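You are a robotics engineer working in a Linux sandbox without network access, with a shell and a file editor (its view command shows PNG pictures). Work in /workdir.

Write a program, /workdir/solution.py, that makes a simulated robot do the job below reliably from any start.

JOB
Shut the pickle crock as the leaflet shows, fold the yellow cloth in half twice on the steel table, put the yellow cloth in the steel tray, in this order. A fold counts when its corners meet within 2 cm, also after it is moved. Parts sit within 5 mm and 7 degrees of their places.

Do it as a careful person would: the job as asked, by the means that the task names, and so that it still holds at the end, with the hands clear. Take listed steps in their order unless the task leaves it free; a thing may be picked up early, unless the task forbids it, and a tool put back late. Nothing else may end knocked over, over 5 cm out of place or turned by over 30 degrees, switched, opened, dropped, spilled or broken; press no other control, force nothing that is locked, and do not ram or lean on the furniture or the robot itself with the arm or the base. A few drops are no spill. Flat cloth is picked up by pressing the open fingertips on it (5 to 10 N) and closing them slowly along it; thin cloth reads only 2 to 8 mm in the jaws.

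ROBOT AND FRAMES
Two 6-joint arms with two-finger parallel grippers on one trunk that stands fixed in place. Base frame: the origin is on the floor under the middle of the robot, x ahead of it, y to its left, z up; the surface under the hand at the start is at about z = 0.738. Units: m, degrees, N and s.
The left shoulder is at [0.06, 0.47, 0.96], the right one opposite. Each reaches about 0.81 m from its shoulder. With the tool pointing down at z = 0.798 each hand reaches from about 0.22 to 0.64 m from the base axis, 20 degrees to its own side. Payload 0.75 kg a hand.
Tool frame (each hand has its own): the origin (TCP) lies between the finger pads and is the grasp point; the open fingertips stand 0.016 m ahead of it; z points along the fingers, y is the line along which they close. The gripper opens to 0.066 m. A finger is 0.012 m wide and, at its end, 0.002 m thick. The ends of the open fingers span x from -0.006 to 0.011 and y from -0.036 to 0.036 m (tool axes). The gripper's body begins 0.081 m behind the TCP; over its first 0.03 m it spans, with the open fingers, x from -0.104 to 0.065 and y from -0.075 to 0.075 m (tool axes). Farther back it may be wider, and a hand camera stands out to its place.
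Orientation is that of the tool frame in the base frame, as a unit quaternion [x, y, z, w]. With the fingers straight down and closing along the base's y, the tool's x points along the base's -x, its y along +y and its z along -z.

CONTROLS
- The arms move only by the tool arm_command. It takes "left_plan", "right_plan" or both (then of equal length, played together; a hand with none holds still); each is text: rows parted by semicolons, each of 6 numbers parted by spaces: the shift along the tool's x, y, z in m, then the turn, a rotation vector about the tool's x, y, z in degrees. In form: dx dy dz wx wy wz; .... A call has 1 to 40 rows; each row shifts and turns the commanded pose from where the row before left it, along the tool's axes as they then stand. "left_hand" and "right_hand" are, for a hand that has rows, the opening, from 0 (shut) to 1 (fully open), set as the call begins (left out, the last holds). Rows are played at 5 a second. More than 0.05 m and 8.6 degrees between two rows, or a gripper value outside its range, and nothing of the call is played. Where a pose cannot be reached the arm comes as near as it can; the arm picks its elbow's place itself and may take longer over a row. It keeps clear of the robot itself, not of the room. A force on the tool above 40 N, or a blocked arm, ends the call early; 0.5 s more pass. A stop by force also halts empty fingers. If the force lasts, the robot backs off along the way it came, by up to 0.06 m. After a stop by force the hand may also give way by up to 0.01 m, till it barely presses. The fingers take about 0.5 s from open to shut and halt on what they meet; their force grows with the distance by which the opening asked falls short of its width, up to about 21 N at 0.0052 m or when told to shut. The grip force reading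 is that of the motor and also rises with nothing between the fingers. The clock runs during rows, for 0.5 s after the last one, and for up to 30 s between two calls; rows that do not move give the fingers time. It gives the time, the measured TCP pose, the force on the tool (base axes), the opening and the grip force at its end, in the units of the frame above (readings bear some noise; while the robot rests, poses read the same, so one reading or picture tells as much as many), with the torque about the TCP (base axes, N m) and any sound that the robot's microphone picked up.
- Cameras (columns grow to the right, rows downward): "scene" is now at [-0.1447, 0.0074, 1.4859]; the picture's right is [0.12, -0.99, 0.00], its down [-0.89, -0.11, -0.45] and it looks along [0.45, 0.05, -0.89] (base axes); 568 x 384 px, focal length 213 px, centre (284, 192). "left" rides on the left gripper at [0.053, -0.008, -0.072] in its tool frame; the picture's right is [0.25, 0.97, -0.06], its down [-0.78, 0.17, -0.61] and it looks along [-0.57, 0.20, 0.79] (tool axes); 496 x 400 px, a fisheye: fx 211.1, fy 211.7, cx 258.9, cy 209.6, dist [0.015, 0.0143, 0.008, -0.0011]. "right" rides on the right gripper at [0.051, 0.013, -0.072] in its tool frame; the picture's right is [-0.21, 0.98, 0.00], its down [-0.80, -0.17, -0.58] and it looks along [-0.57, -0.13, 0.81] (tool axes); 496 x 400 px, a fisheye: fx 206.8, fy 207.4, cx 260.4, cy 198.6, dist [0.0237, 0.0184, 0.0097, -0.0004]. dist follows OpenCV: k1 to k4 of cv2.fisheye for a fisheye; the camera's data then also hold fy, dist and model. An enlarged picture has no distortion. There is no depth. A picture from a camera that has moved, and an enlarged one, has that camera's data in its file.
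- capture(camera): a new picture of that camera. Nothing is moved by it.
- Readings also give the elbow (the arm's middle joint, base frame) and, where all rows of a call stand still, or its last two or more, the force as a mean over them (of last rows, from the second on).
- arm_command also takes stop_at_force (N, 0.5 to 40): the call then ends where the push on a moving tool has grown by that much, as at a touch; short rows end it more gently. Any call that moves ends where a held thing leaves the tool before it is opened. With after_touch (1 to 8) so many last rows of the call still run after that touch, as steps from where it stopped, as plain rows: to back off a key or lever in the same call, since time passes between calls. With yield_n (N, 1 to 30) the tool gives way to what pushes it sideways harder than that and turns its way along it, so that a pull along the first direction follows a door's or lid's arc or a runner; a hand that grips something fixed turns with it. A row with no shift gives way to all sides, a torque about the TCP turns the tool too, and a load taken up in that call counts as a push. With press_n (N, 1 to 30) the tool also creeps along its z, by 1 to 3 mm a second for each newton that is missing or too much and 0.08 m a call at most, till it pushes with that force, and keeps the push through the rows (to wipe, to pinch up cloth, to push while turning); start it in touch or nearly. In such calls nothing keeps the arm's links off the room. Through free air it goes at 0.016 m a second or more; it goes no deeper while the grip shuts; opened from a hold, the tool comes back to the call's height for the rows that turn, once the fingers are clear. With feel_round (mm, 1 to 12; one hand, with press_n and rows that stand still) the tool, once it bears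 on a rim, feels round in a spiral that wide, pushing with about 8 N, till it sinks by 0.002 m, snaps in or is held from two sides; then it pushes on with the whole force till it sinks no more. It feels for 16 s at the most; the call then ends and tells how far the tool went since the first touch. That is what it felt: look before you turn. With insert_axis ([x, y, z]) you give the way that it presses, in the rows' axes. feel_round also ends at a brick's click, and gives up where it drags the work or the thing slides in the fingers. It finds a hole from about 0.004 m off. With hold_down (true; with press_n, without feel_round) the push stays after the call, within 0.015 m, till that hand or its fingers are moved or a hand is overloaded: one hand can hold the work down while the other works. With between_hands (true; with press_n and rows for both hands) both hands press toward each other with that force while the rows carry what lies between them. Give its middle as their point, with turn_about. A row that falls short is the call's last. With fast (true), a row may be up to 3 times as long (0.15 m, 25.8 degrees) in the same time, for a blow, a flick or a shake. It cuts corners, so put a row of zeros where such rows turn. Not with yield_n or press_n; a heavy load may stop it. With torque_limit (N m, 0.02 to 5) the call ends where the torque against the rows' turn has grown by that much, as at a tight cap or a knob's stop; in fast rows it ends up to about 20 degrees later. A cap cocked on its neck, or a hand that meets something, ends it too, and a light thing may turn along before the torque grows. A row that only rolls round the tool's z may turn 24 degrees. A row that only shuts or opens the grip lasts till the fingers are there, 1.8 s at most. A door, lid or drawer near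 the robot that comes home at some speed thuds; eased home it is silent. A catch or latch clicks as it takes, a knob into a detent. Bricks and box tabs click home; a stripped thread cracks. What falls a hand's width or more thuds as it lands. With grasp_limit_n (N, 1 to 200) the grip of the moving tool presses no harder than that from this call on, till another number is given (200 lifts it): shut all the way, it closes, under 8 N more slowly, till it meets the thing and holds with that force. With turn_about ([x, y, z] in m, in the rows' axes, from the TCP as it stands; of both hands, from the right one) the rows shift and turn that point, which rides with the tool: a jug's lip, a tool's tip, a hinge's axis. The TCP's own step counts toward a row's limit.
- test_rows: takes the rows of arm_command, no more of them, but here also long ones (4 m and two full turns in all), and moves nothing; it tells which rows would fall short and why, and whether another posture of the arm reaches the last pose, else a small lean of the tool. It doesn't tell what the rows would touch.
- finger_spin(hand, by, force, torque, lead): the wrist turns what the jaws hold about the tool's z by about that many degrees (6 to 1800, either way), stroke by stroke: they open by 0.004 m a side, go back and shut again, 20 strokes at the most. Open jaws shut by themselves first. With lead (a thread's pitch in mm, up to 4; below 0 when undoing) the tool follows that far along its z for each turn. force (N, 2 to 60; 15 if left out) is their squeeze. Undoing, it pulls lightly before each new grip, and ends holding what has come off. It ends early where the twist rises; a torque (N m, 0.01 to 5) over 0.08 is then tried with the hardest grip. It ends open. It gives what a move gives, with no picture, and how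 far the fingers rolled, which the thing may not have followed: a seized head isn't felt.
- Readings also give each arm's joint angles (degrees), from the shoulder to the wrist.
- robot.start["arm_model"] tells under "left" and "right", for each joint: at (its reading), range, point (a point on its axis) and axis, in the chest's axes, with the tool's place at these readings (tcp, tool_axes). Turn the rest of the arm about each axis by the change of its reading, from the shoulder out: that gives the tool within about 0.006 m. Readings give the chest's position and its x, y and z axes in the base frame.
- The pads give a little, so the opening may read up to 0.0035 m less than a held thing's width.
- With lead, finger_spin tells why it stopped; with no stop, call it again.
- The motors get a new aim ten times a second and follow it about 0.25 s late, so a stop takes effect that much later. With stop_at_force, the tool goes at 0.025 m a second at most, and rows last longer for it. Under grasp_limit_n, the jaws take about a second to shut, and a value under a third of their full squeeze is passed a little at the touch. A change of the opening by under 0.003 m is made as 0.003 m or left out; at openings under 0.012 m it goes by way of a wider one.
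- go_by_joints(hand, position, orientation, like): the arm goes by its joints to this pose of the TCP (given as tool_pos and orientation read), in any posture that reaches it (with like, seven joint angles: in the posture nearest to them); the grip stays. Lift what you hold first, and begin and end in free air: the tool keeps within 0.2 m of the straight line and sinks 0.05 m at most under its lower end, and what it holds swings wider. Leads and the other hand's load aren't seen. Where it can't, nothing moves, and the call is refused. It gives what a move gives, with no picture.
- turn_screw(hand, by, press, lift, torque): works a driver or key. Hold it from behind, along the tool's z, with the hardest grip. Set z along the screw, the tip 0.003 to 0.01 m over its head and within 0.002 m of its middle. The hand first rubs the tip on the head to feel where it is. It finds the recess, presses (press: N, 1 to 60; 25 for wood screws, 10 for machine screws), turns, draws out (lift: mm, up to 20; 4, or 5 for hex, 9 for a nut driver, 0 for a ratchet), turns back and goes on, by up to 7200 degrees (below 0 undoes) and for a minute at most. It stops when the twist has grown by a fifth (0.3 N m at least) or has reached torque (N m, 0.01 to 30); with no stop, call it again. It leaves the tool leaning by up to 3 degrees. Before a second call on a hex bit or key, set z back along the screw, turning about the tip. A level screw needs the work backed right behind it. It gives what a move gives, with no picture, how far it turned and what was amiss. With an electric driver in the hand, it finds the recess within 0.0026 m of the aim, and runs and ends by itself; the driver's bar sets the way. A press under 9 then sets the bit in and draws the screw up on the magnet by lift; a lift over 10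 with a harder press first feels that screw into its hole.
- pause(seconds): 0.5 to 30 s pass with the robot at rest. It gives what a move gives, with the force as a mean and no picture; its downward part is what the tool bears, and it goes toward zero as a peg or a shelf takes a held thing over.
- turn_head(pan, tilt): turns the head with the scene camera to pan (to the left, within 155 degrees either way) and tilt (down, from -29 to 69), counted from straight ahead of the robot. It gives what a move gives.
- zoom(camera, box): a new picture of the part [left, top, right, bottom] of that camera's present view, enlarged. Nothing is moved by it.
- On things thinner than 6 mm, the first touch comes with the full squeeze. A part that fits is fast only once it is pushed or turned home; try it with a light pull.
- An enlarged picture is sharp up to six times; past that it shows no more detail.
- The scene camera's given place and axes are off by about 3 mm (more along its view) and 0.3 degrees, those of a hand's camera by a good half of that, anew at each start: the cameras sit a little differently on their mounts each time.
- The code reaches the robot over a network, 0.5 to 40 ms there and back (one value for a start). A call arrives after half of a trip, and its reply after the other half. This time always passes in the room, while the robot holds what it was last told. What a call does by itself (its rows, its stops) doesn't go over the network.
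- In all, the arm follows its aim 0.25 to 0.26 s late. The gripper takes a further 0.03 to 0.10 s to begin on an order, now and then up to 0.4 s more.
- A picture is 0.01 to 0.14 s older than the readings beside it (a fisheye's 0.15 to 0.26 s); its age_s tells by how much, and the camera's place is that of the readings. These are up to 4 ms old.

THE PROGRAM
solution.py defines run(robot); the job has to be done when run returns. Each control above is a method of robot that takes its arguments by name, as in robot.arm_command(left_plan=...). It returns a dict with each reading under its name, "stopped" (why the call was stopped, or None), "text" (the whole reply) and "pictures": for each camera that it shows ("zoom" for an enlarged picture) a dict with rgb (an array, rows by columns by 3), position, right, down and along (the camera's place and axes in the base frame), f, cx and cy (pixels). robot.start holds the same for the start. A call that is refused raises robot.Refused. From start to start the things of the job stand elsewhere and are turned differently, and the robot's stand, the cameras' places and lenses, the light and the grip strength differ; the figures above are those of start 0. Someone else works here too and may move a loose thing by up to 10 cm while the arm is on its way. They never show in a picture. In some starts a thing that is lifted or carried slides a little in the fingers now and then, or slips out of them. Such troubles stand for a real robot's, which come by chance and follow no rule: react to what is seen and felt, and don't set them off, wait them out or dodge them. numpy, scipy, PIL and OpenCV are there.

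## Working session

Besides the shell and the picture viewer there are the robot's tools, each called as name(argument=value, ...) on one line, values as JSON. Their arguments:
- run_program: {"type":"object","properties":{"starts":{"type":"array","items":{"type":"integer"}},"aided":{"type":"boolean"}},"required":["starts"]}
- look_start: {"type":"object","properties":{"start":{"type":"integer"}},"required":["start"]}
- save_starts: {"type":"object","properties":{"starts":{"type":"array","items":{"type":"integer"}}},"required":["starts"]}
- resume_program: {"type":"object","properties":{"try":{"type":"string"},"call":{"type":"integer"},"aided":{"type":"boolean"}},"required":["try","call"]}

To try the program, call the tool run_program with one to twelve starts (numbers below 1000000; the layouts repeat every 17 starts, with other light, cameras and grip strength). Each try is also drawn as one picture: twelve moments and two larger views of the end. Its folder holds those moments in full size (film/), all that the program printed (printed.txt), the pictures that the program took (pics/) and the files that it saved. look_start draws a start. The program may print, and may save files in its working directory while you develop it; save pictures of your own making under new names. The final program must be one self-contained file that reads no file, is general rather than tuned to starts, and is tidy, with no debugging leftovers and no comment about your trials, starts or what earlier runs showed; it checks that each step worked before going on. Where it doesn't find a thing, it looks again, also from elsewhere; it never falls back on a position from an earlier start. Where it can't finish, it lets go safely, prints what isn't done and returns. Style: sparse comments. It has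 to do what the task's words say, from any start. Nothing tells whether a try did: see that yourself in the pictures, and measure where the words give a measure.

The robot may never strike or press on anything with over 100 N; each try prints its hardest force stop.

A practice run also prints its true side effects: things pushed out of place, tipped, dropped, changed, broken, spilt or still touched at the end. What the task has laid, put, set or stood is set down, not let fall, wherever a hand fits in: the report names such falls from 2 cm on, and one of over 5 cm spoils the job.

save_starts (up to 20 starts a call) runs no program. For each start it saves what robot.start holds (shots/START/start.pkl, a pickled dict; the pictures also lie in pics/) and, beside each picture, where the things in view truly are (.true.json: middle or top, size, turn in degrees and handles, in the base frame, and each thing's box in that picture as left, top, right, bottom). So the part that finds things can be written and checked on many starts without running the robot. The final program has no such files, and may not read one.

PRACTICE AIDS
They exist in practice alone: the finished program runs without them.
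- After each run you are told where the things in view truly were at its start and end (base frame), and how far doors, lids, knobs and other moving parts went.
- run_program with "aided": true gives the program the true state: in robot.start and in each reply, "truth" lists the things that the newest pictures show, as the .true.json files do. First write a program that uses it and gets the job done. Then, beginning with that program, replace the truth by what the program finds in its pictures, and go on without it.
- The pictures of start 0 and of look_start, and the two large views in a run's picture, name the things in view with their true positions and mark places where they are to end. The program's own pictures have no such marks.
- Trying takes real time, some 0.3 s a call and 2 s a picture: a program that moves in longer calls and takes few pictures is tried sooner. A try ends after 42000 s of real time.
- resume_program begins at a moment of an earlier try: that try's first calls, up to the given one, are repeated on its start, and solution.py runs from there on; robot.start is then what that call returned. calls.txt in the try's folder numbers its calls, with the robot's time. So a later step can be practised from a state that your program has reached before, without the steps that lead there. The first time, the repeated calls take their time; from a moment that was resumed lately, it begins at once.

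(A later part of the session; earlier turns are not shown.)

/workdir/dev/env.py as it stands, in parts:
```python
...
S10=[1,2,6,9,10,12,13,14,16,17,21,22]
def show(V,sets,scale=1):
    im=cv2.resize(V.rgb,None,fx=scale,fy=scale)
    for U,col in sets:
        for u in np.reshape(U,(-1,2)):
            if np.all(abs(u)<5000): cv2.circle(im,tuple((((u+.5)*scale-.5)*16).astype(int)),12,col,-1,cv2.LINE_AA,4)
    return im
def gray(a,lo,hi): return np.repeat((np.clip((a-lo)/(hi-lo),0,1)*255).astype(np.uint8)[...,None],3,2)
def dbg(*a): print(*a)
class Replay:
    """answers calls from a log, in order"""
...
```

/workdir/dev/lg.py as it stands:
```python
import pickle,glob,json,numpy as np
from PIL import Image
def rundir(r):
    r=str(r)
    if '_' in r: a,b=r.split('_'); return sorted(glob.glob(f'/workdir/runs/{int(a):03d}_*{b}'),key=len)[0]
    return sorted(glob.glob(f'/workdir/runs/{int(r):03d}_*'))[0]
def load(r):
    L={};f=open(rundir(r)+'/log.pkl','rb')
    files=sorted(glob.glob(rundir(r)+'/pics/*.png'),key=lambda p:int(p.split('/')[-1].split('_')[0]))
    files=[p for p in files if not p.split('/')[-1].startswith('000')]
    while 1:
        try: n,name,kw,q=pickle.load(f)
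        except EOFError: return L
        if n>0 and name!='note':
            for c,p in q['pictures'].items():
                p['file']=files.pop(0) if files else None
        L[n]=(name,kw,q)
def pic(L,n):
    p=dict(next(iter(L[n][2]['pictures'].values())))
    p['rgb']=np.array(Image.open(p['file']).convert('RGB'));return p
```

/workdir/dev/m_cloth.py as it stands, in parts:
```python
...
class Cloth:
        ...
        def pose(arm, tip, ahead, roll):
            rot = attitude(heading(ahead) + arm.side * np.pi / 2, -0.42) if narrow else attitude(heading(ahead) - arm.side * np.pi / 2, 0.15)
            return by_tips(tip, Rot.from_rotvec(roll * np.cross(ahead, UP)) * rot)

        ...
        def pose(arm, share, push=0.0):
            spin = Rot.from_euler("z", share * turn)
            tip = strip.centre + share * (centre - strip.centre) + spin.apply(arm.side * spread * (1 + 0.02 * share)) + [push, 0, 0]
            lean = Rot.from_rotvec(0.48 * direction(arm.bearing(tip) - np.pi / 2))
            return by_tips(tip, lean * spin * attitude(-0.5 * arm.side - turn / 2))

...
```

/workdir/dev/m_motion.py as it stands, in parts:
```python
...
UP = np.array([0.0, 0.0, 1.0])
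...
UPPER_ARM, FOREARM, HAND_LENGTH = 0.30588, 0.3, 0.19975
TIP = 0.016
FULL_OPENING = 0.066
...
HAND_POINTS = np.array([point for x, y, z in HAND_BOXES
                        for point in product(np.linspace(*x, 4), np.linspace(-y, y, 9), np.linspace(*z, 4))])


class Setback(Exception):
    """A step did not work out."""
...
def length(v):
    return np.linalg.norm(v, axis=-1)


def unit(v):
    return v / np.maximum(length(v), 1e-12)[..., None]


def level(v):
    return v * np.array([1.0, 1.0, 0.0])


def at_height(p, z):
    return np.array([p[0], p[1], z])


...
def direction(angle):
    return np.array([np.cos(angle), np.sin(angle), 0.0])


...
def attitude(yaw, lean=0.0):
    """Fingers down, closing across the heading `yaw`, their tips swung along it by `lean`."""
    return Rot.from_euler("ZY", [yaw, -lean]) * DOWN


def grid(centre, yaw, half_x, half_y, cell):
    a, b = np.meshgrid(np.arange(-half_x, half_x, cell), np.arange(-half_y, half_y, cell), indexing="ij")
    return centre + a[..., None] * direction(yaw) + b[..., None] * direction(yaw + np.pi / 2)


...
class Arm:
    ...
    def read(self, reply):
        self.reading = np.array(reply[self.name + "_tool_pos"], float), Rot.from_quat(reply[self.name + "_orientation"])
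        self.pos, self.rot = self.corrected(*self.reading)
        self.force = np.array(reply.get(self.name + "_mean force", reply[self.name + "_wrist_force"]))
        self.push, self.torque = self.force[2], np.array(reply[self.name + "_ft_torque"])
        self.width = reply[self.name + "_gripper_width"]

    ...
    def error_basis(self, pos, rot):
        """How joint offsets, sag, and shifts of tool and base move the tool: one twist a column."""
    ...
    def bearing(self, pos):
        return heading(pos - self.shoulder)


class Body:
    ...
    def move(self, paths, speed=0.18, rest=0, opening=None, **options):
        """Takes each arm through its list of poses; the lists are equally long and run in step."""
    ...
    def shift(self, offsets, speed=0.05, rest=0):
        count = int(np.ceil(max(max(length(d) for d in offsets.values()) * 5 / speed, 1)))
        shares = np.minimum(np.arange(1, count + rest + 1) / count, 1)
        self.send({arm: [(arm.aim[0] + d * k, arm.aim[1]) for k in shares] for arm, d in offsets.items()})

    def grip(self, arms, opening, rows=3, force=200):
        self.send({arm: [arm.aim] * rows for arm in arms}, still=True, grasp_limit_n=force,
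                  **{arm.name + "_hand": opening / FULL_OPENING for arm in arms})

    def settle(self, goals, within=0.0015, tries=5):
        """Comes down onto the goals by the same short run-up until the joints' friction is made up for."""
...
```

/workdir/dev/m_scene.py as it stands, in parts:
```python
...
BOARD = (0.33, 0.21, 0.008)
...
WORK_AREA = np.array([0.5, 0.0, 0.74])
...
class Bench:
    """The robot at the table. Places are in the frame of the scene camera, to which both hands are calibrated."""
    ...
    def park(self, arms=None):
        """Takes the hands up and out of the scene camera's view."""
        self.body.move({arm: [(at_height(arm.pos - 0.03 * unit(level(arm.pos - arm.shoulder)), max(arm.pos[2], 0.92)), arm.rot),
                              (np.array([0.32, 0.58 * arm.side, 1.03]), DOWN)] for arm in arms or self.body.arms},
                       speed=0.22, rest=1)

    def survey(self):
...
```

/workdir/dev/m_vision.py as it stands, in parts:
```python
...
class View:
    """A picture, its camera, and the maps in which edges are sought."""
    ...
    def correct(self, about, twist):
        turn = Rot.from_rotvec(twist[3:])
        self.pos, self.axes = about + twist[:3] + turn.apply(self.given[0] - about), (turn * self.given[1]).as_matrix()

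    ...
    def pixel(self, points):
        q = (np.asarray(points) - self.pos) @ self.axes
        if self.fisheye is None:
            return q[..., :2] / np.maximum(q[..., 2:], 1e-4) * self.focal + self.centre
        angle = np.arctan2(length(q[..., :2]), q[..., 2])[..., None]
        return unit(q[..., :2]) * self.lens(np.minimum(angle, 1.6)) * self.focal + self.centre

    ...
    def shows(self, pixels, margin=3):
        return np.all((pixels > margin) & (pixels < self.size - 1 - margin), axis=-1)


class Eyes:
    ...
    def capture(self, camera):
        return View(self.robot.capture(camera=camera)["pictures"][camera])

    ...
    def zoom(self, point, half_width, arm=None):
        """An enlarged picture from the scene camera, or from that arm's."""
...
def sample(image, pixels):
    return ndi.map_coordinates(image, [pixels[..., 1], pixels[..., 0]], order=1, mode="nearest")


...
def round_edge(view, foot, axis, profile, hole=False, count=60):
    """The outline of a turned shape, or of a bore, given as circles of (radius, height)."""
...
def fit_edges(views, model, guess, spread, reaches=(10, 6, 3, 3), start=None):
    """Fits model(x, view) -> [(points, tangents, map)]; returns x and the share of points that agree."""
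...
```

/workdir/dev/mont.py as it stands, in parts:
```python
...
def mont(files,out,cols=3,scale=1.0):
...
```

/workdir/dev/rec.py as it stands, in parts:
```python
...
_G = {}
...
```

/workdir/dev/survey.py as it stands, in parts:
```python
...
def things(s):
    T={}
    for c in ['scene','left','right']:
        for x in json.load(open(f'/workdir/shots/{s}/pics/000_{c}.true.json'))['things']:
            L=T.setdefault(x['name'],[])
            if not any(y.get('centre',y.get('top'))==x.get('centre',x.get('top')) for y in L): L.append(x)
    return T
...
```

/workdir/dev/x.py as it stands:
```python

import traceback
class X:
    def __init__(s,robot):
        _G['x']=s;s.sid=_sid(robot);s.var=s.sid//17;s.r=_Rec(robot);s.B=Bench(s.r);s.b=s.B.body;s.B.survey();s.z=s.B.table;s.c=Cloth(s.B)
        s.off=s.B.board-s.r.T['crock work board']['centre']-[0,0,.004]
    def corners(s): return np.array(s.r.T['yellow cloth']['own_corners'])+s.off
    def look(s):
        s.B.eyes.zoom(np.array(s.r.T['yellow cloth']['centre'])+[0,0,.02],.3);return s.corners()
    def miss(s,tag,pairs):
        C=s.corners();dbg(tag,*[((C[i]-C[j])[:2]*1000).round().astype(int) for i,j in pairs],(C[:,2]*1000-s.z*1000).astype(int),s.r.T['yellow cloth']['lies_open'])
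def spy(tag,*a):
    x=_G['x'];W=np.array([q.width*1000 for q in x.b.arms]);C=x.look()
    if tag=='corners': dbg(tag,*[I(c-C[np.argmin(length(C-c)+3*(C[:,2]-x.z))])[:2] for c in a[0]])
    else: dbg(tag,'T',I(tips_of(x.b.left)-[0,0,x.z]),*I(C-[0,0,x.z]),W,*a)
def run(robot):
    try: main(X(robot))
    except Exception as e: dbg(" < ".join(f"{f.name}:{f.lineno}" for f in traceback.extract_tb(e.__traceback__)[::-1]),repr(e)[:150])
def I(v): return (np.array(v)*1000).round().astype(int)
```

```bash
cd /workdir/dev; cat > q.py <<'E'
from env import *
T=things(0)
for n in T: print(T[n][0])
for s in range(17):
    for k in range(s,77,17):
        l=things(k).get('pickle crock leaflet')
        if l: print(s,np.array(l[0]['centre'])*1000,l[0].get('yaw'),end=' | ');break
E
python q.py 2>&1 | cut -c1-900
```

```text
{'name': 'wooden disc', 'centre': [0.398, 0.345, 0.767], 'size': [0.077, 0.077, 0.041], 'yaw': -89.0, 'tilt': 0, 'foot_top_z': [0.746, 0.787], 'box': [212, 141, 230, 156]}
{'name': 'stone ring', 'centre': [0.528, 0.217, 0.755], 'size': [0.048, 0.048, 0.017], 'yaw': -78.0, 'tilt': 0, 'foot_top_z': [0.746, 0.763], 'box': [250, 122, 261, 133]}
{'name': 'crock lid', 'centre': [0.32, 0.242, 0.767], 'size': [0.096, 0.096, 0.041], 'yaw': -89.0, 'tilt': 0, 'foot_top_z': [0.746, 0.787], 'box': [229, 155, 253, 176]}
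{'name': 'yellow cloth', 'centre': [0.428, -0.04, 0.739], 'corners': [[0.27, -0.233, 0.743], [0.568, -0.244, 0.739], [0.584, 0.153, 0.739], [0.29, 0.163, 0.739]], 'top_z': 0.746, 'own_corners': [[0.29, 0.163, 0.739], [0.27, -0.233, 0.743], [0.568, -0.244, 0.739], [0.584, 0.153, 0.739]], 'lies_open': 1.0, 'box': [259, 122, 358, 189]}
{'name': 'steel table', 'top': [0.585, -0.041, 0.738], 'size': [0.962, 0.712], 'yaw': -89.0}
{'name': 'cloth tray', 'top': [0.464, -0.397, 0.742], 'size': [0.204, 0.269], 'yaw': -103.0}
{'name': 'crock work board', 'centre': [0.423, 0.291, 0.742], 'size': [0.21, 0.33, 0.008], 'yaw': -89.0, 'tilt': 0, 'foot_top_z': [0.738, 0.746], 'box': [202, 118, 264, 181]}
{'name': 'pickle crock', 'centre': [0.525, 0.335, 0.796], 'size': [0.11, 0.11, 0.099], 'yaw': -89.0, 'tilt': 0, 'foot_top_z': [0.746, 0.845], 'box': [214, 102, 241, 135]}
2 [ 706. -128.  869.] -88.0 | 5 [ 733. -114.  879.] -83.0 | 9 [761. -95. 871.] -95.0 | 14 [743. -65. 866.] -84.0 | 15 [732. -32. 869.] -85.0 | 
```

```bash
cd /workdir/dev; cat > m_shapes.py <<'E'


# ---------------------------------------------------------------- the crock's parts

@dataclass(frozen=True)
class Shape:
    """A turned thing. `edges` holds (circles of radius and height, map, is a bore); `grip` is (width, TCP height)."""
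    name: str
    radius: float
    height: float
    edges: tuple
    grip: tuple = None


DISC = Shape("wooden disc", 0.0385, 0.041, ((((0.0385, 0.0055), (0.0385, 0.001)), "warm", False),), (0.0146, 0.041))
RING = Shape("stone ring", 0.024, 0.017, ((((0.024, 0.0155), (0.024, 0.0015), (0.0225, 0.017)), "stone", False),),
             (0.0464, 0.021))
LID = Shape("crock lid", 0.048, 0.041, ((((0.048, 0.011), (0.048, 0.0065)), "warm", False),), (0.0246, 0.043))
CROCK = Shape("pickle crock", 0.055, 0.099, ((((0.048, 0.096), (0.053, 0.072), (0.055, 0.058)), "warm", False),
                                             (((0.041, 0.096),), "warm", True)))


@dataclass
class Thing:
    shape: Shape
    foot: np.ndarray
    axis: np.ndarray

    def at(self, height):
        return self.foot + height * self.axis

    @property
    def tilt(self):
        return length(self.axis[:2])


def spot(view, shape, centre, span, bare):
    """Places around `centre` where the picture looks like the shape, the likeliest first."""
    (((radius, height), *_), kind, _), cell = shape.edges[0], 0.002
    points = grid(centre + height * UP, 0, *np.add(span, 0.06), cell)
    pixels = view.pixel(points)
    image = view.stone if kind == "stone" else np.clip((view.warm - bare - 0.15) / 0.2, 0, 1)
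    top = sample(image, pixels) * view.shows(pixels)
    out = length(grid(np.zeros(3), 0, 0.07, 0.07, cell)[1:, 1:]) - radius

    def band(low, high):
        kernel = (out > low) & (out < high)
        return cv2.filter2D(top, -1, kernel / kernel.sum())

    core, rim, around = band(-1, -0.01), band(-0.007, -0.001), band(0.003, 0.01)
    score = np.minimum(rim - around, rim - band(-0.018, -0.009) if shape is CROCK else 2 * core - 1 if kind == "warm" else core)
    peaks = (score == ndi.maximum_filter(score, 21)) & (score > 0.25)
    dbg('spot', shape.name, np.sort(score[peaks])[::-1][:4] * 100)
    return list(points[peaks][np.argsort(-score[peaks])] - height * UP)


def fit_thing(view, guess, spread, reach):
    """Fits the outline; `spread` bounds shift, rise and tilt, `reach` is how far off the edges may be."""
    def placed(x):
        return Thing(guess.shape, x[:3], Rot.from_rotvec([*x[3:], 0]).apply(guess.axis))

    def model(x, _):
        thing = placed(x)
        return [(*round_edge(view, thing.foot, thing.axis, profile, bore), kind) for profile, kind, bore in guess.shape.edges]

    reaches = [max(round(share * reach * view.scale), 4) for share in (1, 0.5, 0.25, 0.15)]
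    x, share = fit_edges([view], model, [*guess.foot, 0, 0], np.repeat(spread, [2, 1, 2]), reaches)
    return placed(x), share
E
cat > q.py <<'E'
import os;os.environ['MODS']='m_motion m_vision m_scene m_shapes'
from env import *
import env
for s in S10:
    L=load(f'10_start{s}');T={}
    for k in range(s%17,77,17):
        for n,v in things(k).items():
            if len(v)>len(T.get(n,[])): T[n]=v
    wide=View(pic(L,4),.95);bare=np.percentile(sample(wide.warm,wide.pixel(grid(WORK_AREA,0,.25,.5,.01))),33)
    V=View(pic(L,5),.95);b=np.array(T['crock work board'][0]['centre']);b[2]=things(s)['steel table'][0]['top'][2]+.008 if 'steel table' in things(s) else b[2]
    o=f'{s} {bare:.2f}'
    for sh in (DISC,LID,CROCK,RING):
        S=[];env.dbg=lambda *a:S.append(a[2])
        P=spot(V,sh,b+[.04,0,0],(.28,.2),bare)
        o+=f' | {sh.name[-4:]} {S[0].astype(int)} '+' '.join(str(int(min(length((p-t['centre'])[:2]) for t in T.get(sh.name,[{'centre':np.zeros(3)}]))*1000)) for p in P[:3])
    print(o)
E
python q.py
```

```text
1 0.00 | disc [99 57 44 43] 8 431 141 |  lid [99 99 62 34] 8 8 262 | rock [61] 9 | ring [78 70] 11 10
2 0.21 | disc [99 55 44 43] 2 511 150 |  lid [99 99 60 41] 3 2 258 | rock [61] 0 | ring [76 67] 5 16
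6 0.13 | disc [81 50 45 44] 9 561 166 |  lid [99 55 45 41] 8 251 427 | rock [61] 8 | ring [58 49] 13 13
9 0.03 | disc [99 44 44 44] 8 164 183 |  lid [99 61 35 33] 4 257 249 | rock [62] 5 | ring [81 80] 9 13
10 0.15 | disc [99 45 41 41] 5 150 211 |  lid [99 61 35 33] 6 269 136 | rock [55] 9 | ring [79 77] 2 2
12 0.15 | disc [98 45 43 43] 6 142 170 |  lid [99 51 36 34] 6 259 113 | rock [60] 5 | ring [64 56] 10 25
13 0.01 | disc [99 44 43 43] 3 152 140 |  lid [99 60 34 33] 4 253 238 | rock [62] 2 | ring [81 74] 8 18
14 0.02 | disc [99 44 44 43] 16 164 183 |  lid [99 57 34 34] 15 245 137 | rock [61] 16 | ring [64 55] 19 32
16 0.01 | disc [98 44 44 42] 0 475 156 |  lid [99 55 37 34] 1 265 136 | rock [62] 0 | ring [77 52] 7 17
17 0.18 | disc [99 45 40 39] 4 139 164 |  lid [99 60 35 34] 5 262 121 | rock [61] 6 | ring [84 76] 8 4
21 0.10 | disc [99 44 42 40] 5 133 114 |  lid [99 61 35 34] 4 271 126 | rock [61] 10 | ring [82 78] 4 5
22 -0.10 | disc [99 57 44 43] 7 519 146 |  lid [99 99 63 34] 6 6 268 | rock [61] 10 | ring [80 75] 4 4
```

```bash
cd /workdir/dev; cat > q.py <<'E'
import os;os.environ['MODS']='m_motion m_vision m_scene m_shapes'
from env import *
import env
ims=[]
for s in S10:
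    L=load(f'10_start{s}');T={}
    for n in (4,5,8,9):
        for t in L[n][2].get('truth') or []: T.setdefault(t['name'],[]).append(t)
    V=View(pic(L,5),.95);b=np.array(T['crock work board'][0]['centre'])+[0,0,.004]
    env.dbg=lambda *a:0
    P=spot(V,RING,b+[.04,0,0],(.28,.2),0)
    print(s,[min(((p-t['centre'])[:2]*1000 for t in T['stone ring']),key=length) for p in P],end=' ')
    if s in(12,14,16,6): ims+=[show(V,[(V.pixel(round_edge(V,p,UP,RING.edges[0][0])[0]),(255,0,0)) for p in P])[:200,200:450],gray(V.stone,0,1)[:200,200:450]]
mont(ims,'/workdir/v/a.png',4,1.3)
E
python q.py
```

```text
Traceback (most recent call last):
  File "/workdir/dev/q.py", line 9, in <module>
    V=View(pic(L,5),.95);b=np.array(T['crock work board'][0]['centre'])+[0,0,.004]
                                    ~^^^^^^^^^^^^^^^^^^^^
KeyError: 'crock work board'
```

View /workdir/v/a.png

```text
The path /workdir/v/a.png does not exist. Please provide a valid path.
```

```bash
cd /workdir/dev; sed -i 's/for n in (4,5,8,9):/for n in L:/' q.py; python q.py
```

```text
1 [array([ -1., -11.]), array([  2., -10.])] 2 [array([-5., -3.]), array([-16.,  -4.])] 6 [array([-12.,  -6.]), array([-13.,  -5.])] 9 [array([-5., -8.]), array([-11.,  -7.])] 10 [array([ 0., -1.]), array([ 2., -1.])] 12 [array([-10.,  -2.]), array([-25.,  -5.])] 13 [array([-8., -2.]), array([-18.,  -3.])] 14 [array([-19.,   3.]), array([-30.,   2.])] 16 [array([-7., -3.]), array([-16.,  -7.])] 17 [array([-4., -8.]), array([ 1., -4.])] 21 [array([-3.,  3.]), array([-4.,  4.])] 22 [array([ 3., -3.]), array([ 2., -4.])] 
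```

View /workdir/v/a.png

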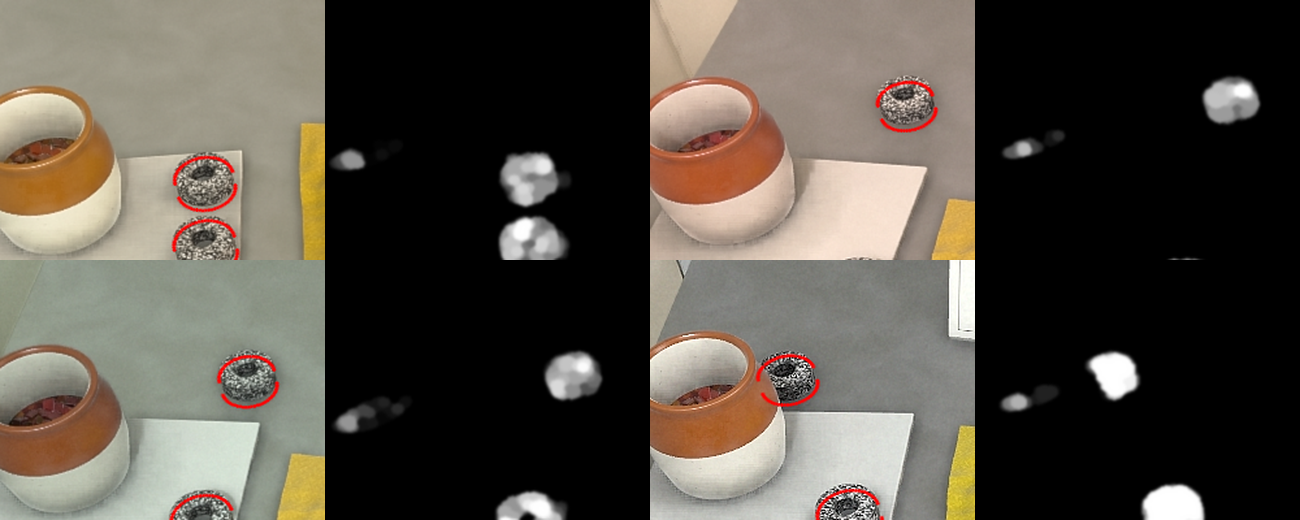

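```bash
cd /workdir/dev; python - <<'E'
s=open('m_shapes.py').read()
a=s.index('@dataclass(frozen');b=s.index('@dataclass\nclass Thing')
s=s[:a]+'''@dataclass(frozen=True)
class Shape:
    """A turned thing. Each of its edges is (circles of radius and height, map, is a bore)."""
    name: str
    radius: float
    height: float
    likeness: float
    edges: tuple
    grip_width: float = 0.0
    grip_height: float = 0.0


DISC = Shape("wooden disc", 0.0385, 0.041, 0.68, ((((0.0385, 0.0055), (0.0385, 0.001)), "warm", False),), 0.0146, 0.03)
RING = Shape("stone ring", 0.024, 0.017, 0.3,
             ((((0.024, 0.0085), (0.024, 0.0155), (0.024, 0.0015), (0.0225, 0.017)), "stone", False),), 0.0464, 0.0125)
LID = Shape("crock lid", 0.048, 0.041, 0.72, ((((0.048, 0.011), (0.048, 0.0065)), "warm", False),), 0.0246, 0.034)
CROCK = Shape("pickle crock", 0.055, 0.099, 0.35, ((((0.048, 0.096), (0.053, 0.072), (0.055, 0.058)), "warm", False),
                                                   (((0.041, 0.096),), "warm", True)))


'''+s[b:]
s=s.replace("(score > 0.25)","(score > shape.likeness)").replace("    dbg('spot', shape.name, np.sort(score[peaks])[::-1][:4] * 100)\n","")
open('m_shapes.py','w').write(s)
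s=open('m_motion.py').read()
s=s.replace('''                        for point in product(np.linspace(*x, 4), np.linspace(-y, y, 9), np.linspace(*z, 4))])
''','''                        for point in product(np.linspace(*x, 4), np.linspace(-y, y, 9), np.linspace(*z, 4))]
                       + list(product((-0.006, 0.011), (-0.036, 0.036), (-0.01, TIP))))
''')
s=s.replace('''def grid(centre''','''def swing(start, end):
    """The least turn that takes one unit vector to another."""
    return Rot.from_rotvec(unit(np.cross(start, end)) * np.arccos(np.clip(start @ end, -1, 1)))


def grid(centre''')
open('m_motion.py','w').write(s)
E
cat > m_crock.py <<'E'


# ---------------------------------------------------------------- shutting the crock

PAD = np.array([0.002, 0.0, 0.008])
UPRIGHT_REACH = 0.56
MOST_LEAN_IN_CROCK = 0.27


class Crock:
    """Puts the parts in as the leaflet shows. `held` is the part in the hand, in the tool's frame."""

    def __init__(self, bench):
        self.bench, self.body, self.eyes = bench, bench.body, bench.eyes
        self.arm = self.body.left if bench.board[1] > 0 else self.body.right
        self.clear_height = bench.board[2] + 0.18
        self.places = {shape: [] for shape in (CROCK, DISC, RING, LID)}
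        self.held = None
        self.seats = []

    def lean_for(self, point):
        return np.arcsin(np.clip((length(level(point - self.arm.shoulder)) - UPRIGHT_REACH) / HAND_LENGTH, 0, 0.53))

    def above(self, point, z):
        lean, yaw = self.lean_for(point), self.arm.bearing(point)
        out = min(length(level(point - self.arm.shoulder)), UPRIGHT_REACH + HAND_LENGTH * np.sin(lean))
        return at_height(self.arm.shoulder + out * direction(yaw), z), attitude(yaw, lean)

    def travel(self, pos, rot, **options):
        """Goes over everything on the table to a pose."""
        arm = self.arm
        path = [(at_height(p, max(p[2], self.clear_height)), r) for p, r in ((arm.pos, arm.rot), (pos, rot))]
        for p, r in path:
            while not arm.reaches(p, r) and length(level(p - arm.shoulder)) > 0.4:
                p -= 0.004 * direction(arm.bearing(p))
        self.body.move({arm: path + [(pos, rot)]}, 0.12 if self.held else 0.2, rest=2, **options)

    def views(self):
        self.bench.park([self.arm])
        yield self.eyes.zoom(self.bench.board + [0.03, 0, 0], 0.3)
        for ahead in (0.25, 0.05, -0.12):
            point = self.bench.board + [ahead, 0, 0]
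            self.travel(*self.above(point, self.clear_height + 0.05))
            yield self.eyes.zoom(point, 0.24, self.arm)

    def find(self, wanted):
        """Notes where all things lie, from one viewpoint after another until the wanted one shows."""
        for view in self.views():
            for shape in self.places:
                found = spot(view, shape, self.bench.board + [0.05, 0, 0], (0.3, 0.22), self.bench.bare_warm)
                for crock in self.places[CROCK] if shape is not CROCK else ():
                    mouth = crock + CROCK.height * UP
                    found = [p for p in found if length(view.point(view.pixel(p), mouth[2]) - mouth) > 0.04]
                if found or shape is not CROCK or shape is wanted:
                    self.places[shape] = found[:2 if shape is RING else 1]
            dbg('find', {k.name[-4:]: [I(p[:2]) for p in v] for k, v in self.places.items()})
            if self.places[wanted] and self.places[CROCK]:
                return min(self.places[wanted], key=lambda p: length(p - self.arm.shoulder))
        raise Setback(f"the {wanted.name} is not in sight")

    def measure(self, shape, place):
        """Fits the thing near `place` in the hand camera's picture."""
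        view = self.eyes.zoom(place + shape.edges[0][0][0][1] * UP, shape.radius + 0.045, self.arm)
        found = spot(view, shape, place, (0.02, 0.02), self.bench.bare_warm)
        if found:
            guess = Thing(shape, min(found, key=lambda p: length(p - place)), UP)
            thing, share = fit_thing(view, guess, (0.01, 0.001, 0.002) if shape is CROCK else (0.01, 0.003, 0.08), 0.005)
            spy_thing('measure', thing, share)
            if share > 0.3:
                return thing
        raise Setback(f"the {shape.name} is not where it was")

    def crowding(self, points, skip):
        """The gap between these points and each thing on the table but the one at `skip`."""
        board = abs((points - self.bench.board) @ Rot.from_euler("z", self.bench.board_yaw).as_matrix()) - np.divide(BOARD, 2)
        gaps = [points[:, 2] - self.bench.table + 0.005, np.maximum(board[:, :2].max(1), points[:, 2] - self.bench.board[2] + 0.005)]
        gaps += [np.maximum(length(level(points - place)) - shape.radius, points[:, 2] - place[2] - shape.height)
                 for shape, places in self.places.items() for place in places if length(level(place - skip)) > 0.035]
        return np.min(gaps, axis=1)

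    def plan_grasp(self, thing):
        """The pose that reaches the part with most room, and leans least from what the crock will need."""
        need, best = self.lean_for(self.places[CROCK][0]), (np.inf, None)
        for turn, lean in product(np.radians(np.arange(-135, 136, 15)), need + np.radians(np.arange(-20, 50, 4))):
            rot = swing(UP, thing.axis) * attitude(self.arm.bearing(thing.foot) + turn, lean)
            pos = thing.at(thing.shape.grip_height + 0.006 * abs(lean)) - rot.apply(PAD)
            if self.arm.reaches(pos, rot) and self.arm.reaches(pos + 0.05 * UP, rot):
                gaps = self.crowding(pos + rot.apply(HAND_POINTS), thing.foot)
                cost = 0.1 * abs(turn) + abs(lean - need) + 0.3 * (lean < need - 0.01) + 60 * np.maximum(0.018 - gaps, 0)[2:].sum()
                if gaps.min() > 0.005 and cost < best[0]:
                    best = cost, (pos, rot), np.degrees([turn, lean]), gaps.min() * 1000
        dbg('plan', best[0], *best[2:])
        if not best[1]:
            raise Setback(f"the hand cannot get at the {thing.shape.name}")
        return best[1]

    def pick(self, shape, place):
        arm = self.arm
        self.travel(*self.above(place, self.clear_height - 0.04), opening=FULL_OPENING)
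        thing = self.measure(shape, place)
        pos, rot = self.plan_grasp(thing)
        self.travel(pos + 0.045 * UP, rot)
        first, thing = thing, self.measure(shape, thing.foot)
        if length(level(thing.foot - first.foot)) > 0.012:
            raise Setback(f"the {shape.name} has moved")
        pos = pos + thing.foot - first.foot
        self.body.settle({arm: (pos + 0.004 * UP, rot)})
        self.body.shift({arm: min(pos[2] - arm.pos[2], 0) * UP}, rest=1)
        spy_grasp(thing, arm.pos - pos)
        self.body.grip([arm], shape.grip_width + 0.008, 2)
        self.body.grip([arm], 0, 4)
        self.held = Thing(shape, arm.rot.inv().apply(thing.foot - arm.pos), arm.rot.inv().apply(thing.axis))
        self.check_grip()
        self.body.move({arm: [(pos + 0.05 * UP, rot)]}, 0.06)

    def check_grip(self):
        if abs(self.arm.width - self.held.shape.grip_width) > 0.004:
            raise Setback(f"the {self.held.shape.name} is not well in the fingers")

    def measure_held(self):
        arm, held = self.arm, self.held
        self.check_grip()
        guess = Thing(held.shape, arm.pos + arm.rot.apply(held.foot), arm.rot.apply(held.axis))
        thing, share = fit_thing(self.eyes.zoom(guess.at(0.008), held.shape.radius + 0.016, arm), guess, (0.004, 0.004, 0.05), 0.008)
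        spy_thing('held', thing, share, I(thing.foot - guess.foot), round(arm.width * 1000, 1))
        if share < 0.3:
            raise Setback(f"the {held.shape.name} has shifted in the fingers")
        self.held = Thing(held.shape, arm.rot.inv().apply(thing.foot - arm.pos), arm.rot.inv().apply(thing.axis))

    def standing(self, foot, most_lean=0.6):
        """The pose at which the held part stands upright on `foot`."""
        rot = attitude(self.arm.bearing(foot))
        turn = swing(rot.apply(self.held.axis), UP).as_rotvec()
        rot = Rot.from_rotvec(unit(turn) * min(length(turn), most_lean)) * rot
        return foot - rot.apply(self.held.foot), rot

    def lower(self, foot, depth):
        """Brings the held part to `foot` and on down until something bears it; returns where it then is."""
        arm, (pos, rot) = self.arm, self.standing(foot)
        self.body.settle({arm: (pos, rot)}, 0.0012, 6)
        spy_over(self.held, arm.pos - pos)
        free, log = arm.push, []
        for _ in range(int(depth / 0.004) + 3):
            self.body.shift({arm: -0.004 * UP}, 0.02, rest=2)
            log.append(f'{I(arm.pos - pos)}{arm.push - free:.1f}')
            if arm.push - free > 4:
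                break
        dbg('lower', round(free, 1), *log[::3][:-1], *log[-3:])
        return arm.pos + arm.rot.apply(self.held.foot)

    def release(self):
        arm, self.held = self.arm, None
        self.body.grip([arm], min(max(arm.width + 0.009, 0.04), FULL_OPENING), 4)
        self.body.move({arm: [(arm.pos + 0.03 * UP, arm.rot), (arm.pos + 0.07 * UP, arm.rot)]}, 0.06)

    def put_aside(self):
        """Stands the held part on the freest spot of the board."""
        radius = self.held.shape.radius
        spots = grid(self.bench.board, self.bench.board_yaw, 0.15 - radius, 0.09 - radius, 0.01).reshape(-1, 3)
        room = [length(level(spots - place)) - shape.radius - 0.04 * (shape is CROCK)
                for shape, places in self.places.items() for place in places]
        foot = spots[np.argmax(np.min(room + [UPRIGHT_REACH + 0.06 - length(level(spots - self.arm.shoulder))], axis=0))]
        self.travel(*self.standing(foot + 0.04 * UP))
        self.lower(foot + 0.008 * UP, 0.012)
        self.release()
        return foot

    def sight_crock(self):
        """Holds the part beside the crock's rim, where the hand camera sees both."""
        place = self.places[CROCK][0]
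        out = place - self.arm.shoulder
        beside = self.arm.shoulder + Rot.from_euler("z", 0.11 * self.arm.side / length(level(out))).apply(out)
        self.travel(*self.standing(beside + (CROCK.height + 0.03) * UP))
        self.measure_held()
        crock = self.measure(CROCK, place)
        self.places[CROCK] = [crock.foot]
        return crock

    def insert(self):
        """Lowers the held part into the crock; tells whether it came to rest at the depth where it belongs."""
        shape, rim = self.held.shape, self.sight_crock().at(CROCK.height)
        if shape is RING:
            entry, seat = self.seats[0] + DISC.height * UP, self.seats[0][2] + 0.0055 + RING.height * (len(self.seats) - 1)
        else:
            entry, seat = np.zeros(3), -0.055 if shape is DISC else -0.0065
        rest = self.lower(rim + entry + 0.005 * UP, entry[2] - seat + 0.012) - rim
        dbg('rest', I(rest), I(seat))
        if rest[2] > seat + (0.003 if shape is LID else 0.008):
            return False
        self.check_grip()
        self.release()
        self.seats.append(rest)
        return True

    def put_in(self, shape):
        if not self.held:
            self.pick(shape, self.find(shape))
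        pos, rot = self.standing(self.places[CROCK][0] + 0.13 * UP)
        if self.held.tilt > MOST_LEAN_IN_CROCK or not self.arm.reaches(pos, rot):
            self.pick(shape, self.put_aside())
        for _ in range(3):
            if self.insert():
                return
        raise Setback(f"the {shape.name} does not go in")
E
python - <<'E'
s=open('/workdir/dev/mk').read().replace('m_scene.py m_cloth.py','m_scene.py m_shapes.py m_crock.py m_cloth.py');open('/workdir/dev/mk','w').write(s)
s=open('/workdir/dev/x.py').read()
s+='''
def _true(name,near):
    x=_G['x'];c=[t for t in x.r.last.get('truth') or [] if t['name']==name] or [x.r.T[name]]
    return min(c,key=lambda t:length(t['centre']+x.off-near))
def spy_thing(tag,th,share,*a):
    t=_true(th.shape.name,th.foot);dbg(tag,th.shape.name[-4:],I(th.at(th.shape.height/2)-t['centre']-_G['x'].off),'tilt',np.degrees(th.axis[:2]),t['tilt'],round(share,2),*a)
def spy_grasp(th,e): dbg('grasp',I(e))
def spy_over(h,e):
    x=_G['x'];a=x.b.left;x.B.eyes.capture('left');t=_true(h.shape.name,a.pos);c=_true('pickle crock',a.pos)
    dbg('over',I(e),'true',I(np.subtract(t['centre'],c['centre'])-[0,0,.0495+h.shape.height/2]),t['tilt'])
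'''
open('/workdir/dev/x.py','w').write(s)
E
cat > t32.py <<'E'
def main(x):
    k=Crock(x.B)
    for sh in (DISC,RING,RING,LID): k.put_in(sh)
    x.B.park()
E
./mk t32.py
```

```text
(no output)
```

run_program(starts=[5,0], aided=true)

```text
start 5: the program ran to its end; ended at 91 s after 74 calls; force stops 0; side effects: crock disc is still touched; picture: runs/043_start5/film.png
truly, at the start (base frame, m): wooden disc middle [0.353, 0.369, 0.775], turned -75.0 degrees; stone ring middle [0.469, 0.216, 0.763], turned -86.0 degrees; stone ring middle [0.568, 0.213, 0.763], turned -21.0 degrees; crock lid middle [0.326, 0.231, 0.775], turned -86.0 degrees; yellow cloth middle [0.465, -0.062, 0.747], its own corners [[0.312, 0.13, 0.747], [0.324, -0.267, 0.751], [0.622, -0.254, 0.747], [0.606, 0.143, 0.748]], 100% lying open; steel table top [0.605, -0.038, 0.746], turned -86.0 degrees; cloth tray top [0.458, -0.4, 0.75], turned -92.0 degrees; crock work board middle [0.426, 0.285, 0.75], turned -86.0 degrees; pickle crock middle [0.526, 0.334, 0.804], turned -86.0 degrees; pickle crock leaflet middle [0.733, -0.114, 0.879], turned -83.0 degrees
truly, at the end (base frame, m): wooden disc middle [0.527, 0.334, 0.865], turned -77.0 degrees; stone ring middle [0.469, 0.216, 0.763], turned -86.0 degrees; stone ring middle [0.568, 0.213, 0.763], turned -21.0 degrees; crock lid middle [0.326, 0.231, 0.775], turned -86.0 degrees; yellow cloth middle [0.465, -0.062, 0.747], its own corners [[0.312, 0.13, 0.747], [0.324, -0.267, 0.751], [0.622, -0.254, 0.747], [0.606, 0.143, 0.748]], 100% lying open; steel table top [0.605, -0.038, 0.746], turned -86.0 degrees; cloth tray top [0.458, -0.4, 0.75], turned -92.0 degrees; pickle crock middle [0.526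, 0.334, 0.804], turned -86.0 degrees; crock work board middle [0.426, 0.285, 0.75], turned -86.0 degrees; steel tray middle [0.458, -0.4, 0.757], turned -92.0 degrees

start 0: the program ran to its end; ended at 39 s after 35 calls; force stops 0; side effects: none; picture: runs/043_start0/film.png
truly, at the start (base frame, m): wooden disc middle [0.398, 0.345, 0.767], turned -89.0 degrees; stone ring middle [0.528, 0.217, 0.755], turned -78.0 degrees; stone ring middle [0.599, 0.233, 0.752], turned -84.0 degrees; crock lid middle [0.32, 0.242, 0.767], turned -89.0 degrees; yellow cloth middle [0.428, -0.04, 0.739], its own corners [[0.29, 0.163, 0.739], [0.27, -0.233, 0.743], [0.568, -0.244, 0.739], [0.584, 0.153, 0.739]], 100% lying open; steel table top [0.585, -0.041, 0.738], turned -89.0 degrees; cloth tray top [0.464, -0.397, 0.742], turned -103.0 degrees; crock work board middle [0.423, 0.291, 0.742], turned -89.0 degrees; pickle crock middle [0.525, 0.335, 0.796], turned -89.0 degrees
truly, at the end (base frame, m): wooden disc middle [0.386, 0.348, 0.767], turned -79.0 degrees; stone ring middle [0.528, 0.217, 0.755], turned -78.0 degrees; stone ring middle [0.599, 0.233, 0.752], turned -84.0 degrees; crock lid middle [0.32, 0.242, 0.767], turned -89.0 degrees; yellow cloth middle [0.428, -0.04, 0.739], its own corners [[0.29, 0.163, 0.739], [0.27, -0.233, 0.743], [0.568, -0.244, 0.739], [0.584, 0.153, 0.739]], 100% lying open; steel table top [0.585, -0.041, 0.738], turned -89.0 degrees; cloth tray top [0.464, -0.397, 0.742], turned -103.0 degrees; crock work board middle [0.423, 0.291, 0.742], turned -89.0 degrees; pickle crock middle [0.525, 0.335, 0.796], turned -89.0 degrees; steel tray middle [0.464, -0.397, 0.749], turned -103.0 degrees
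```

```bash
cd /workdir/dev; ./dd 43 5 0 | sed 's/array//g' | cut -c1-230
```

```text
== 5
24 find {'rock': [([525, 339])], 'disc': [([351, 373])], 'ring': [([469, 221]), ([567, 217])], ' lid': [([323, 235])]}
26 measure disc [ 0 -1 -1] tilt [ 0.1 -1.1] 0 1.0
26 plan 0.0 [0. 0.] 22.360176671264302
28 measure disc [ 0 -1 -1] tilt [ 0.1 -0.9] 0 1.0
32 grasp [-1  0  1]
37 held disc [ 0  0 -1] tilt [0.2 1.1] 1 0.73 [0 0 0] 14.8
38 measure rock [ 1 -2 -3] tilt [ 0. -0.] 0 0.92
41 over [-1  0  0] true [ 0 -2  3] 1
54 lower 1.4 [-1  0 -4]-0.2 [ -1   1 -15]0.1 [ -1   1 -29]0.2 [  0   1 -40]0.2 [ -1   1 -44]0.1 [ -1   1 -47]1.1 [  0   1 -48]7.6
54 rest [  0   0 -43] -55
56 held disc [-1  0 -1] tilt [-6.5  0.4] 6 0.73 [3 0 0] 14.8
57 measure rock [ 1 -2 -3] tilt [0. 0.] 0 0.89
62 over [0 0 1] true [ 2 -2  3] 1
65 lower 0.8 [ 0  0 -2]0.2 [ 1  0 -6]1.4 [ 1  0 -7]4.7
65 rest [ 1  0 -2] -55
67 held disc [-1  0 -1] tilt [-0.7  1.7] 2 0.72 [1 0 0] 14.8
68 measure rock [ 0 -1 -3] tilt [0. 0.] 0 0.79
70 over [ 0 -1  2] true [ 1 -3  4] 1
74 lower 1.1 [ 0 -1 -2]0.1 [ 1 -1 -6]1.1 [ 1  1 -7]3.4 [  0   2 -11]4.8
74 rest [ 0  1 -6] -55
74 put_in:822 < main:1112 < run:1097 Setback('the wooden disc does not go in')
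== 0
24 find {'rock': [([525, 336])], 'disc': [([395, 344])], 'ring': [([527, 216]), ([595, 232])], ' lid': [([317, 240])]}
26 measure disc [0 1 0] tilt [ 0.2 -1.8] 0 1.0
26 plan 0.0 [0. 0.] 22.01452694830061
28 measure disc [-1  0 -1] tilt [-0.6 -1. ] 0 1.0
31 grasp [ 1 -1  0]
35 STOP stopped in row 4 (left hand): the held thing left the tool; the commanded pose is now the measured one
35 send:177 < move:196 < travel:654 < sight_crock:791 < insert:799 < put_in:820 < main:1112 < run:1097 Setback('stopped in row 4 (left hand): the held thing left the tool; the commanded pose is now the measured one')
```

```bash
cd /workdir/dev; cat >> env.py <<'E'

def calibrated(r):
    """Bench after survey, replayed; B.view(n,dist) gives the corrected hand zoom of call n"""
    R=Replay(r);B=Bench(R);B.survey();L=R.L
    def view(n,dist=.15):
        a=B.body.left if L[n][1]['camera']=='left' else B.body.right
        a.read(L[max(k for k in range(n) if 'left_tool_pos' in L[k][2])][2])
        V=View(pic(L,n),dist);V.correct(a.reading[0],a.error_basis(*a.reading)@a.errors);return V
    def true(n,name):
        for k in range(n,-1,-1):
            c=[t for t in L[k][2].get('truth') or [] if t['name']==name]
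            if c: return c
    B.view,B.L,B.true=view,L,true;B.off=B.board-true(22,'crock work board')[0]['centre']-[0,0,.004]
    return B
E
cat > q.py <<'E'
import os;os.environ['MODS']='m_motion m_vision m_scene m_shapes'
from env import *
B=calibrated('43_start5');ims=[]
for n,sh in ((38,CROCK),(37,DISC),(28,DISC)):
    V=B.view(n);f=B.true(n,sh.name)[0]['centre']+B.off-sh.height/2*UP
    t,s=fit_thing(V,Thing(sh,f,UP),(0.01, 0.001, 0.002),.005)
    ims.append(show(V,[(V.pixel(round_edge(V,p,UP,e[0],e[2])[0]),c) for e in sh.edges for p,c in((f,(0,255,0)),(t.foot,(0,0,255)))]))
mont(ims,'/workdir/v/a.png',3,1)
L=load('43_start0')
for n in range(31,36): print(n,L[n][2]['left_gripper_width'],L[n][2]['left_grip_force'],L[n][2]['left_tool_pos'],L[n][2]['clock'])
print(L[35][2]['text'][:300])
E
python q.py
```

```text
calib 0.48 [-2.1  2.1  7.2] 4.9
31 0.0659 0.0 [0.4015, 0.3414, 0.7865] 32.8
32 0.0224 0.1 [0.4011, 0.3422, 0.7859] 33.9
33 0.0149 21.3 [0.4012, 0.3426, 0.7859] 35.4
34 0.0149 20.9 [0.3928, 0.3445, 0.8259] 36.9
35 0.0 14.7 [0.3856, 0.3461, 0.9134] 38.8
clock: 38.8
left_tool_pos: [0.3856, 0.3461, 0.9134]
left_orientation: [0.192, 0.981, -0.008, -0.019]
left_wrist_force: [0.6, -1.1, 0.6]
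left_ft_torque: [0.06, 0.02, 0.01]
left_gripper_width: 0.0
left_grip_force: 14.7
left_joint angles: [20.1, 5.9, 0.0, 111.8, 1.4, 64.4, -2.7]
left_elbow: [0.144, 0.4
```

View /workdir/v/a.png

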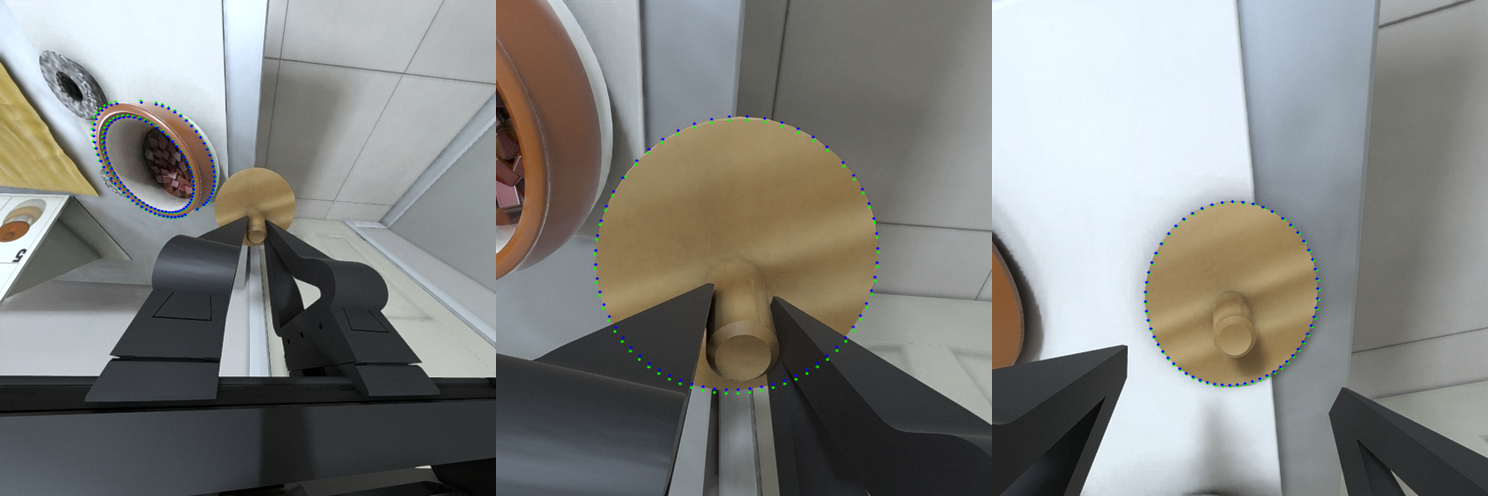

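```bash
cd /workdir/dev; cat > q2.py <<'E'
from lg import *
for r,ns in (('43_start5',(26,28,37,38,57)),('14',(5,8)),('7',(34,40)),('42_start12',(104,105))):
  L=load(r)
  for n in ns:
    p=L[n][2]['pictures']['zoom'];print(L[n][1],p['f'],p['cx'],p['cy'],L[n][2]['text'][:200] if n in(37,38) else '')
E
python q2.py
```

```text
{'camera': 'left', 'box': [184, 9, 348, 173]} 447.6 226.4 545.6 
{'camera': 'left', 'box': [159, 0, 379, 219]} 324.6 221.8 453.0 
{'camera': 'left', 'box': [170, 40, 371, 241]} 402.8 216.0 396.5 1.90 times; it has an f, cx and cy of its own
{'camera': 'left', 'box': [0, 0, 245, 246]} 115.6 247.8 247.8 0.55 times; it has an f, cx and cy of its own
{'camera': 'left', 'box': [2, 0, 245, 243]} 115.6 247.8 247.8 
{'camera': 'left', 'box': [152, 3, 332, 183]} 346.1 297.9 539.6 
{'camera': 'left', 'box': [134, 78, 316, 259]} 456.3 351.4 371.6 
{'camera': 'left', 'box': [140, 90, 340, 250]} 429.1 302.2 353.4 
{'camera': 'left', 'box': [140, 90, 340, 250]} 429.1 302.2 353.4 
{'camera': 'left', 'box': [235, 0, 468, 233]} 209.7 46.0 449.7 
{'camera': 'right', 'box': [17, 8, 258, 249]} 200.9 430.7 430.7 
```

```bash
cd /workdir/dev; cat > q.py <<'E'
import os;os.environ['MODS']='m_motion m_vision m_scene m_shapes'
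from env import *
B=calibrated('43_start5');ims=[]
for n in (38,57,68):
    V=B.view(n);f=B.true(n,'pickle crock')[0]['centre']+B.off-.0495*UP
    for e in (CROCK.edges[:1],CROCK.edges[1:],((((.048,.096),),'warm',False),)):
        t,s=fit_thing(V,Thing(Shape('',0,0,0,e),f,UP),(0.01, 0.01, 0.002),.005);print((t.foot-f)*1000,round(s,2),end=' | ')
    print()
for r,n in (('14',5),('14',8),('7',40)):
    L=load(r);V=View(pic(L,n),.15);f=np.array([.525,.335,.746]);f=spot(V,CROCK,f,(.03,.03),.05)[0]
    t,s=fit_thing(V,Thing(Shape('',0,0,0,CROCK.edges[1:]),f,UP),(0.01, 0.01, 0.05),.005)
    m=lambda x,v:[(*round_edge(v,t.foot,t.axis,((x[0],x[1]),(x[2],.072),(x[3],.058))),'warm')]
    x,s2=fit_edges([V],m,[.048,.096,.053,.055],[.002]*4,(6,4,3));print(x*1000,s,s2,(t.foot[2]-.746)*1000)
    ims.append(show(V,[(V.pixel(m(x,V)[0][0]),(0,255,0)),(V.pixel(round_edge(V,t.foot,t.axis,((.041,.096),))[0]),(0,0,255))]))
mont(ims[:2],'/workdir/v/a.png',3,1.2)
E
python q.py
```

```text
calib 0.48 [-2.1  2.1  7.2] 4.9
[ 0.4 -2.1 -2.8] 0.97 | [ 0.8 -1.6 -3.5] 0.9 | [ 0.5 -2.3 -2.9] 0.88 | 
[ 0.2 -2.1 -2.8] 0.98 | [ 0.7 -1.4 -3.4] 0.87 | [ 0.3 -2.1 -2.8] 0.88 | 
[ 0.1 -1.7 -2.5] 0.93 | [ 0.4 -1.3 -3.7] 0.8 | [ 0.1 -1.9 -2.8] 0.92 | 
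[48.4 95.9 52.7 55. ] 1.0 0.95 -0.3780421307640891
[47.2 98.4 53.1 54.9] 0.7833333333333333 0.6833333333333333 1.7383365379989302
[47.9 97.4 54.1 54.5] 0.7833333333333333 0.8666666666666667 -0.6955174989613511
```

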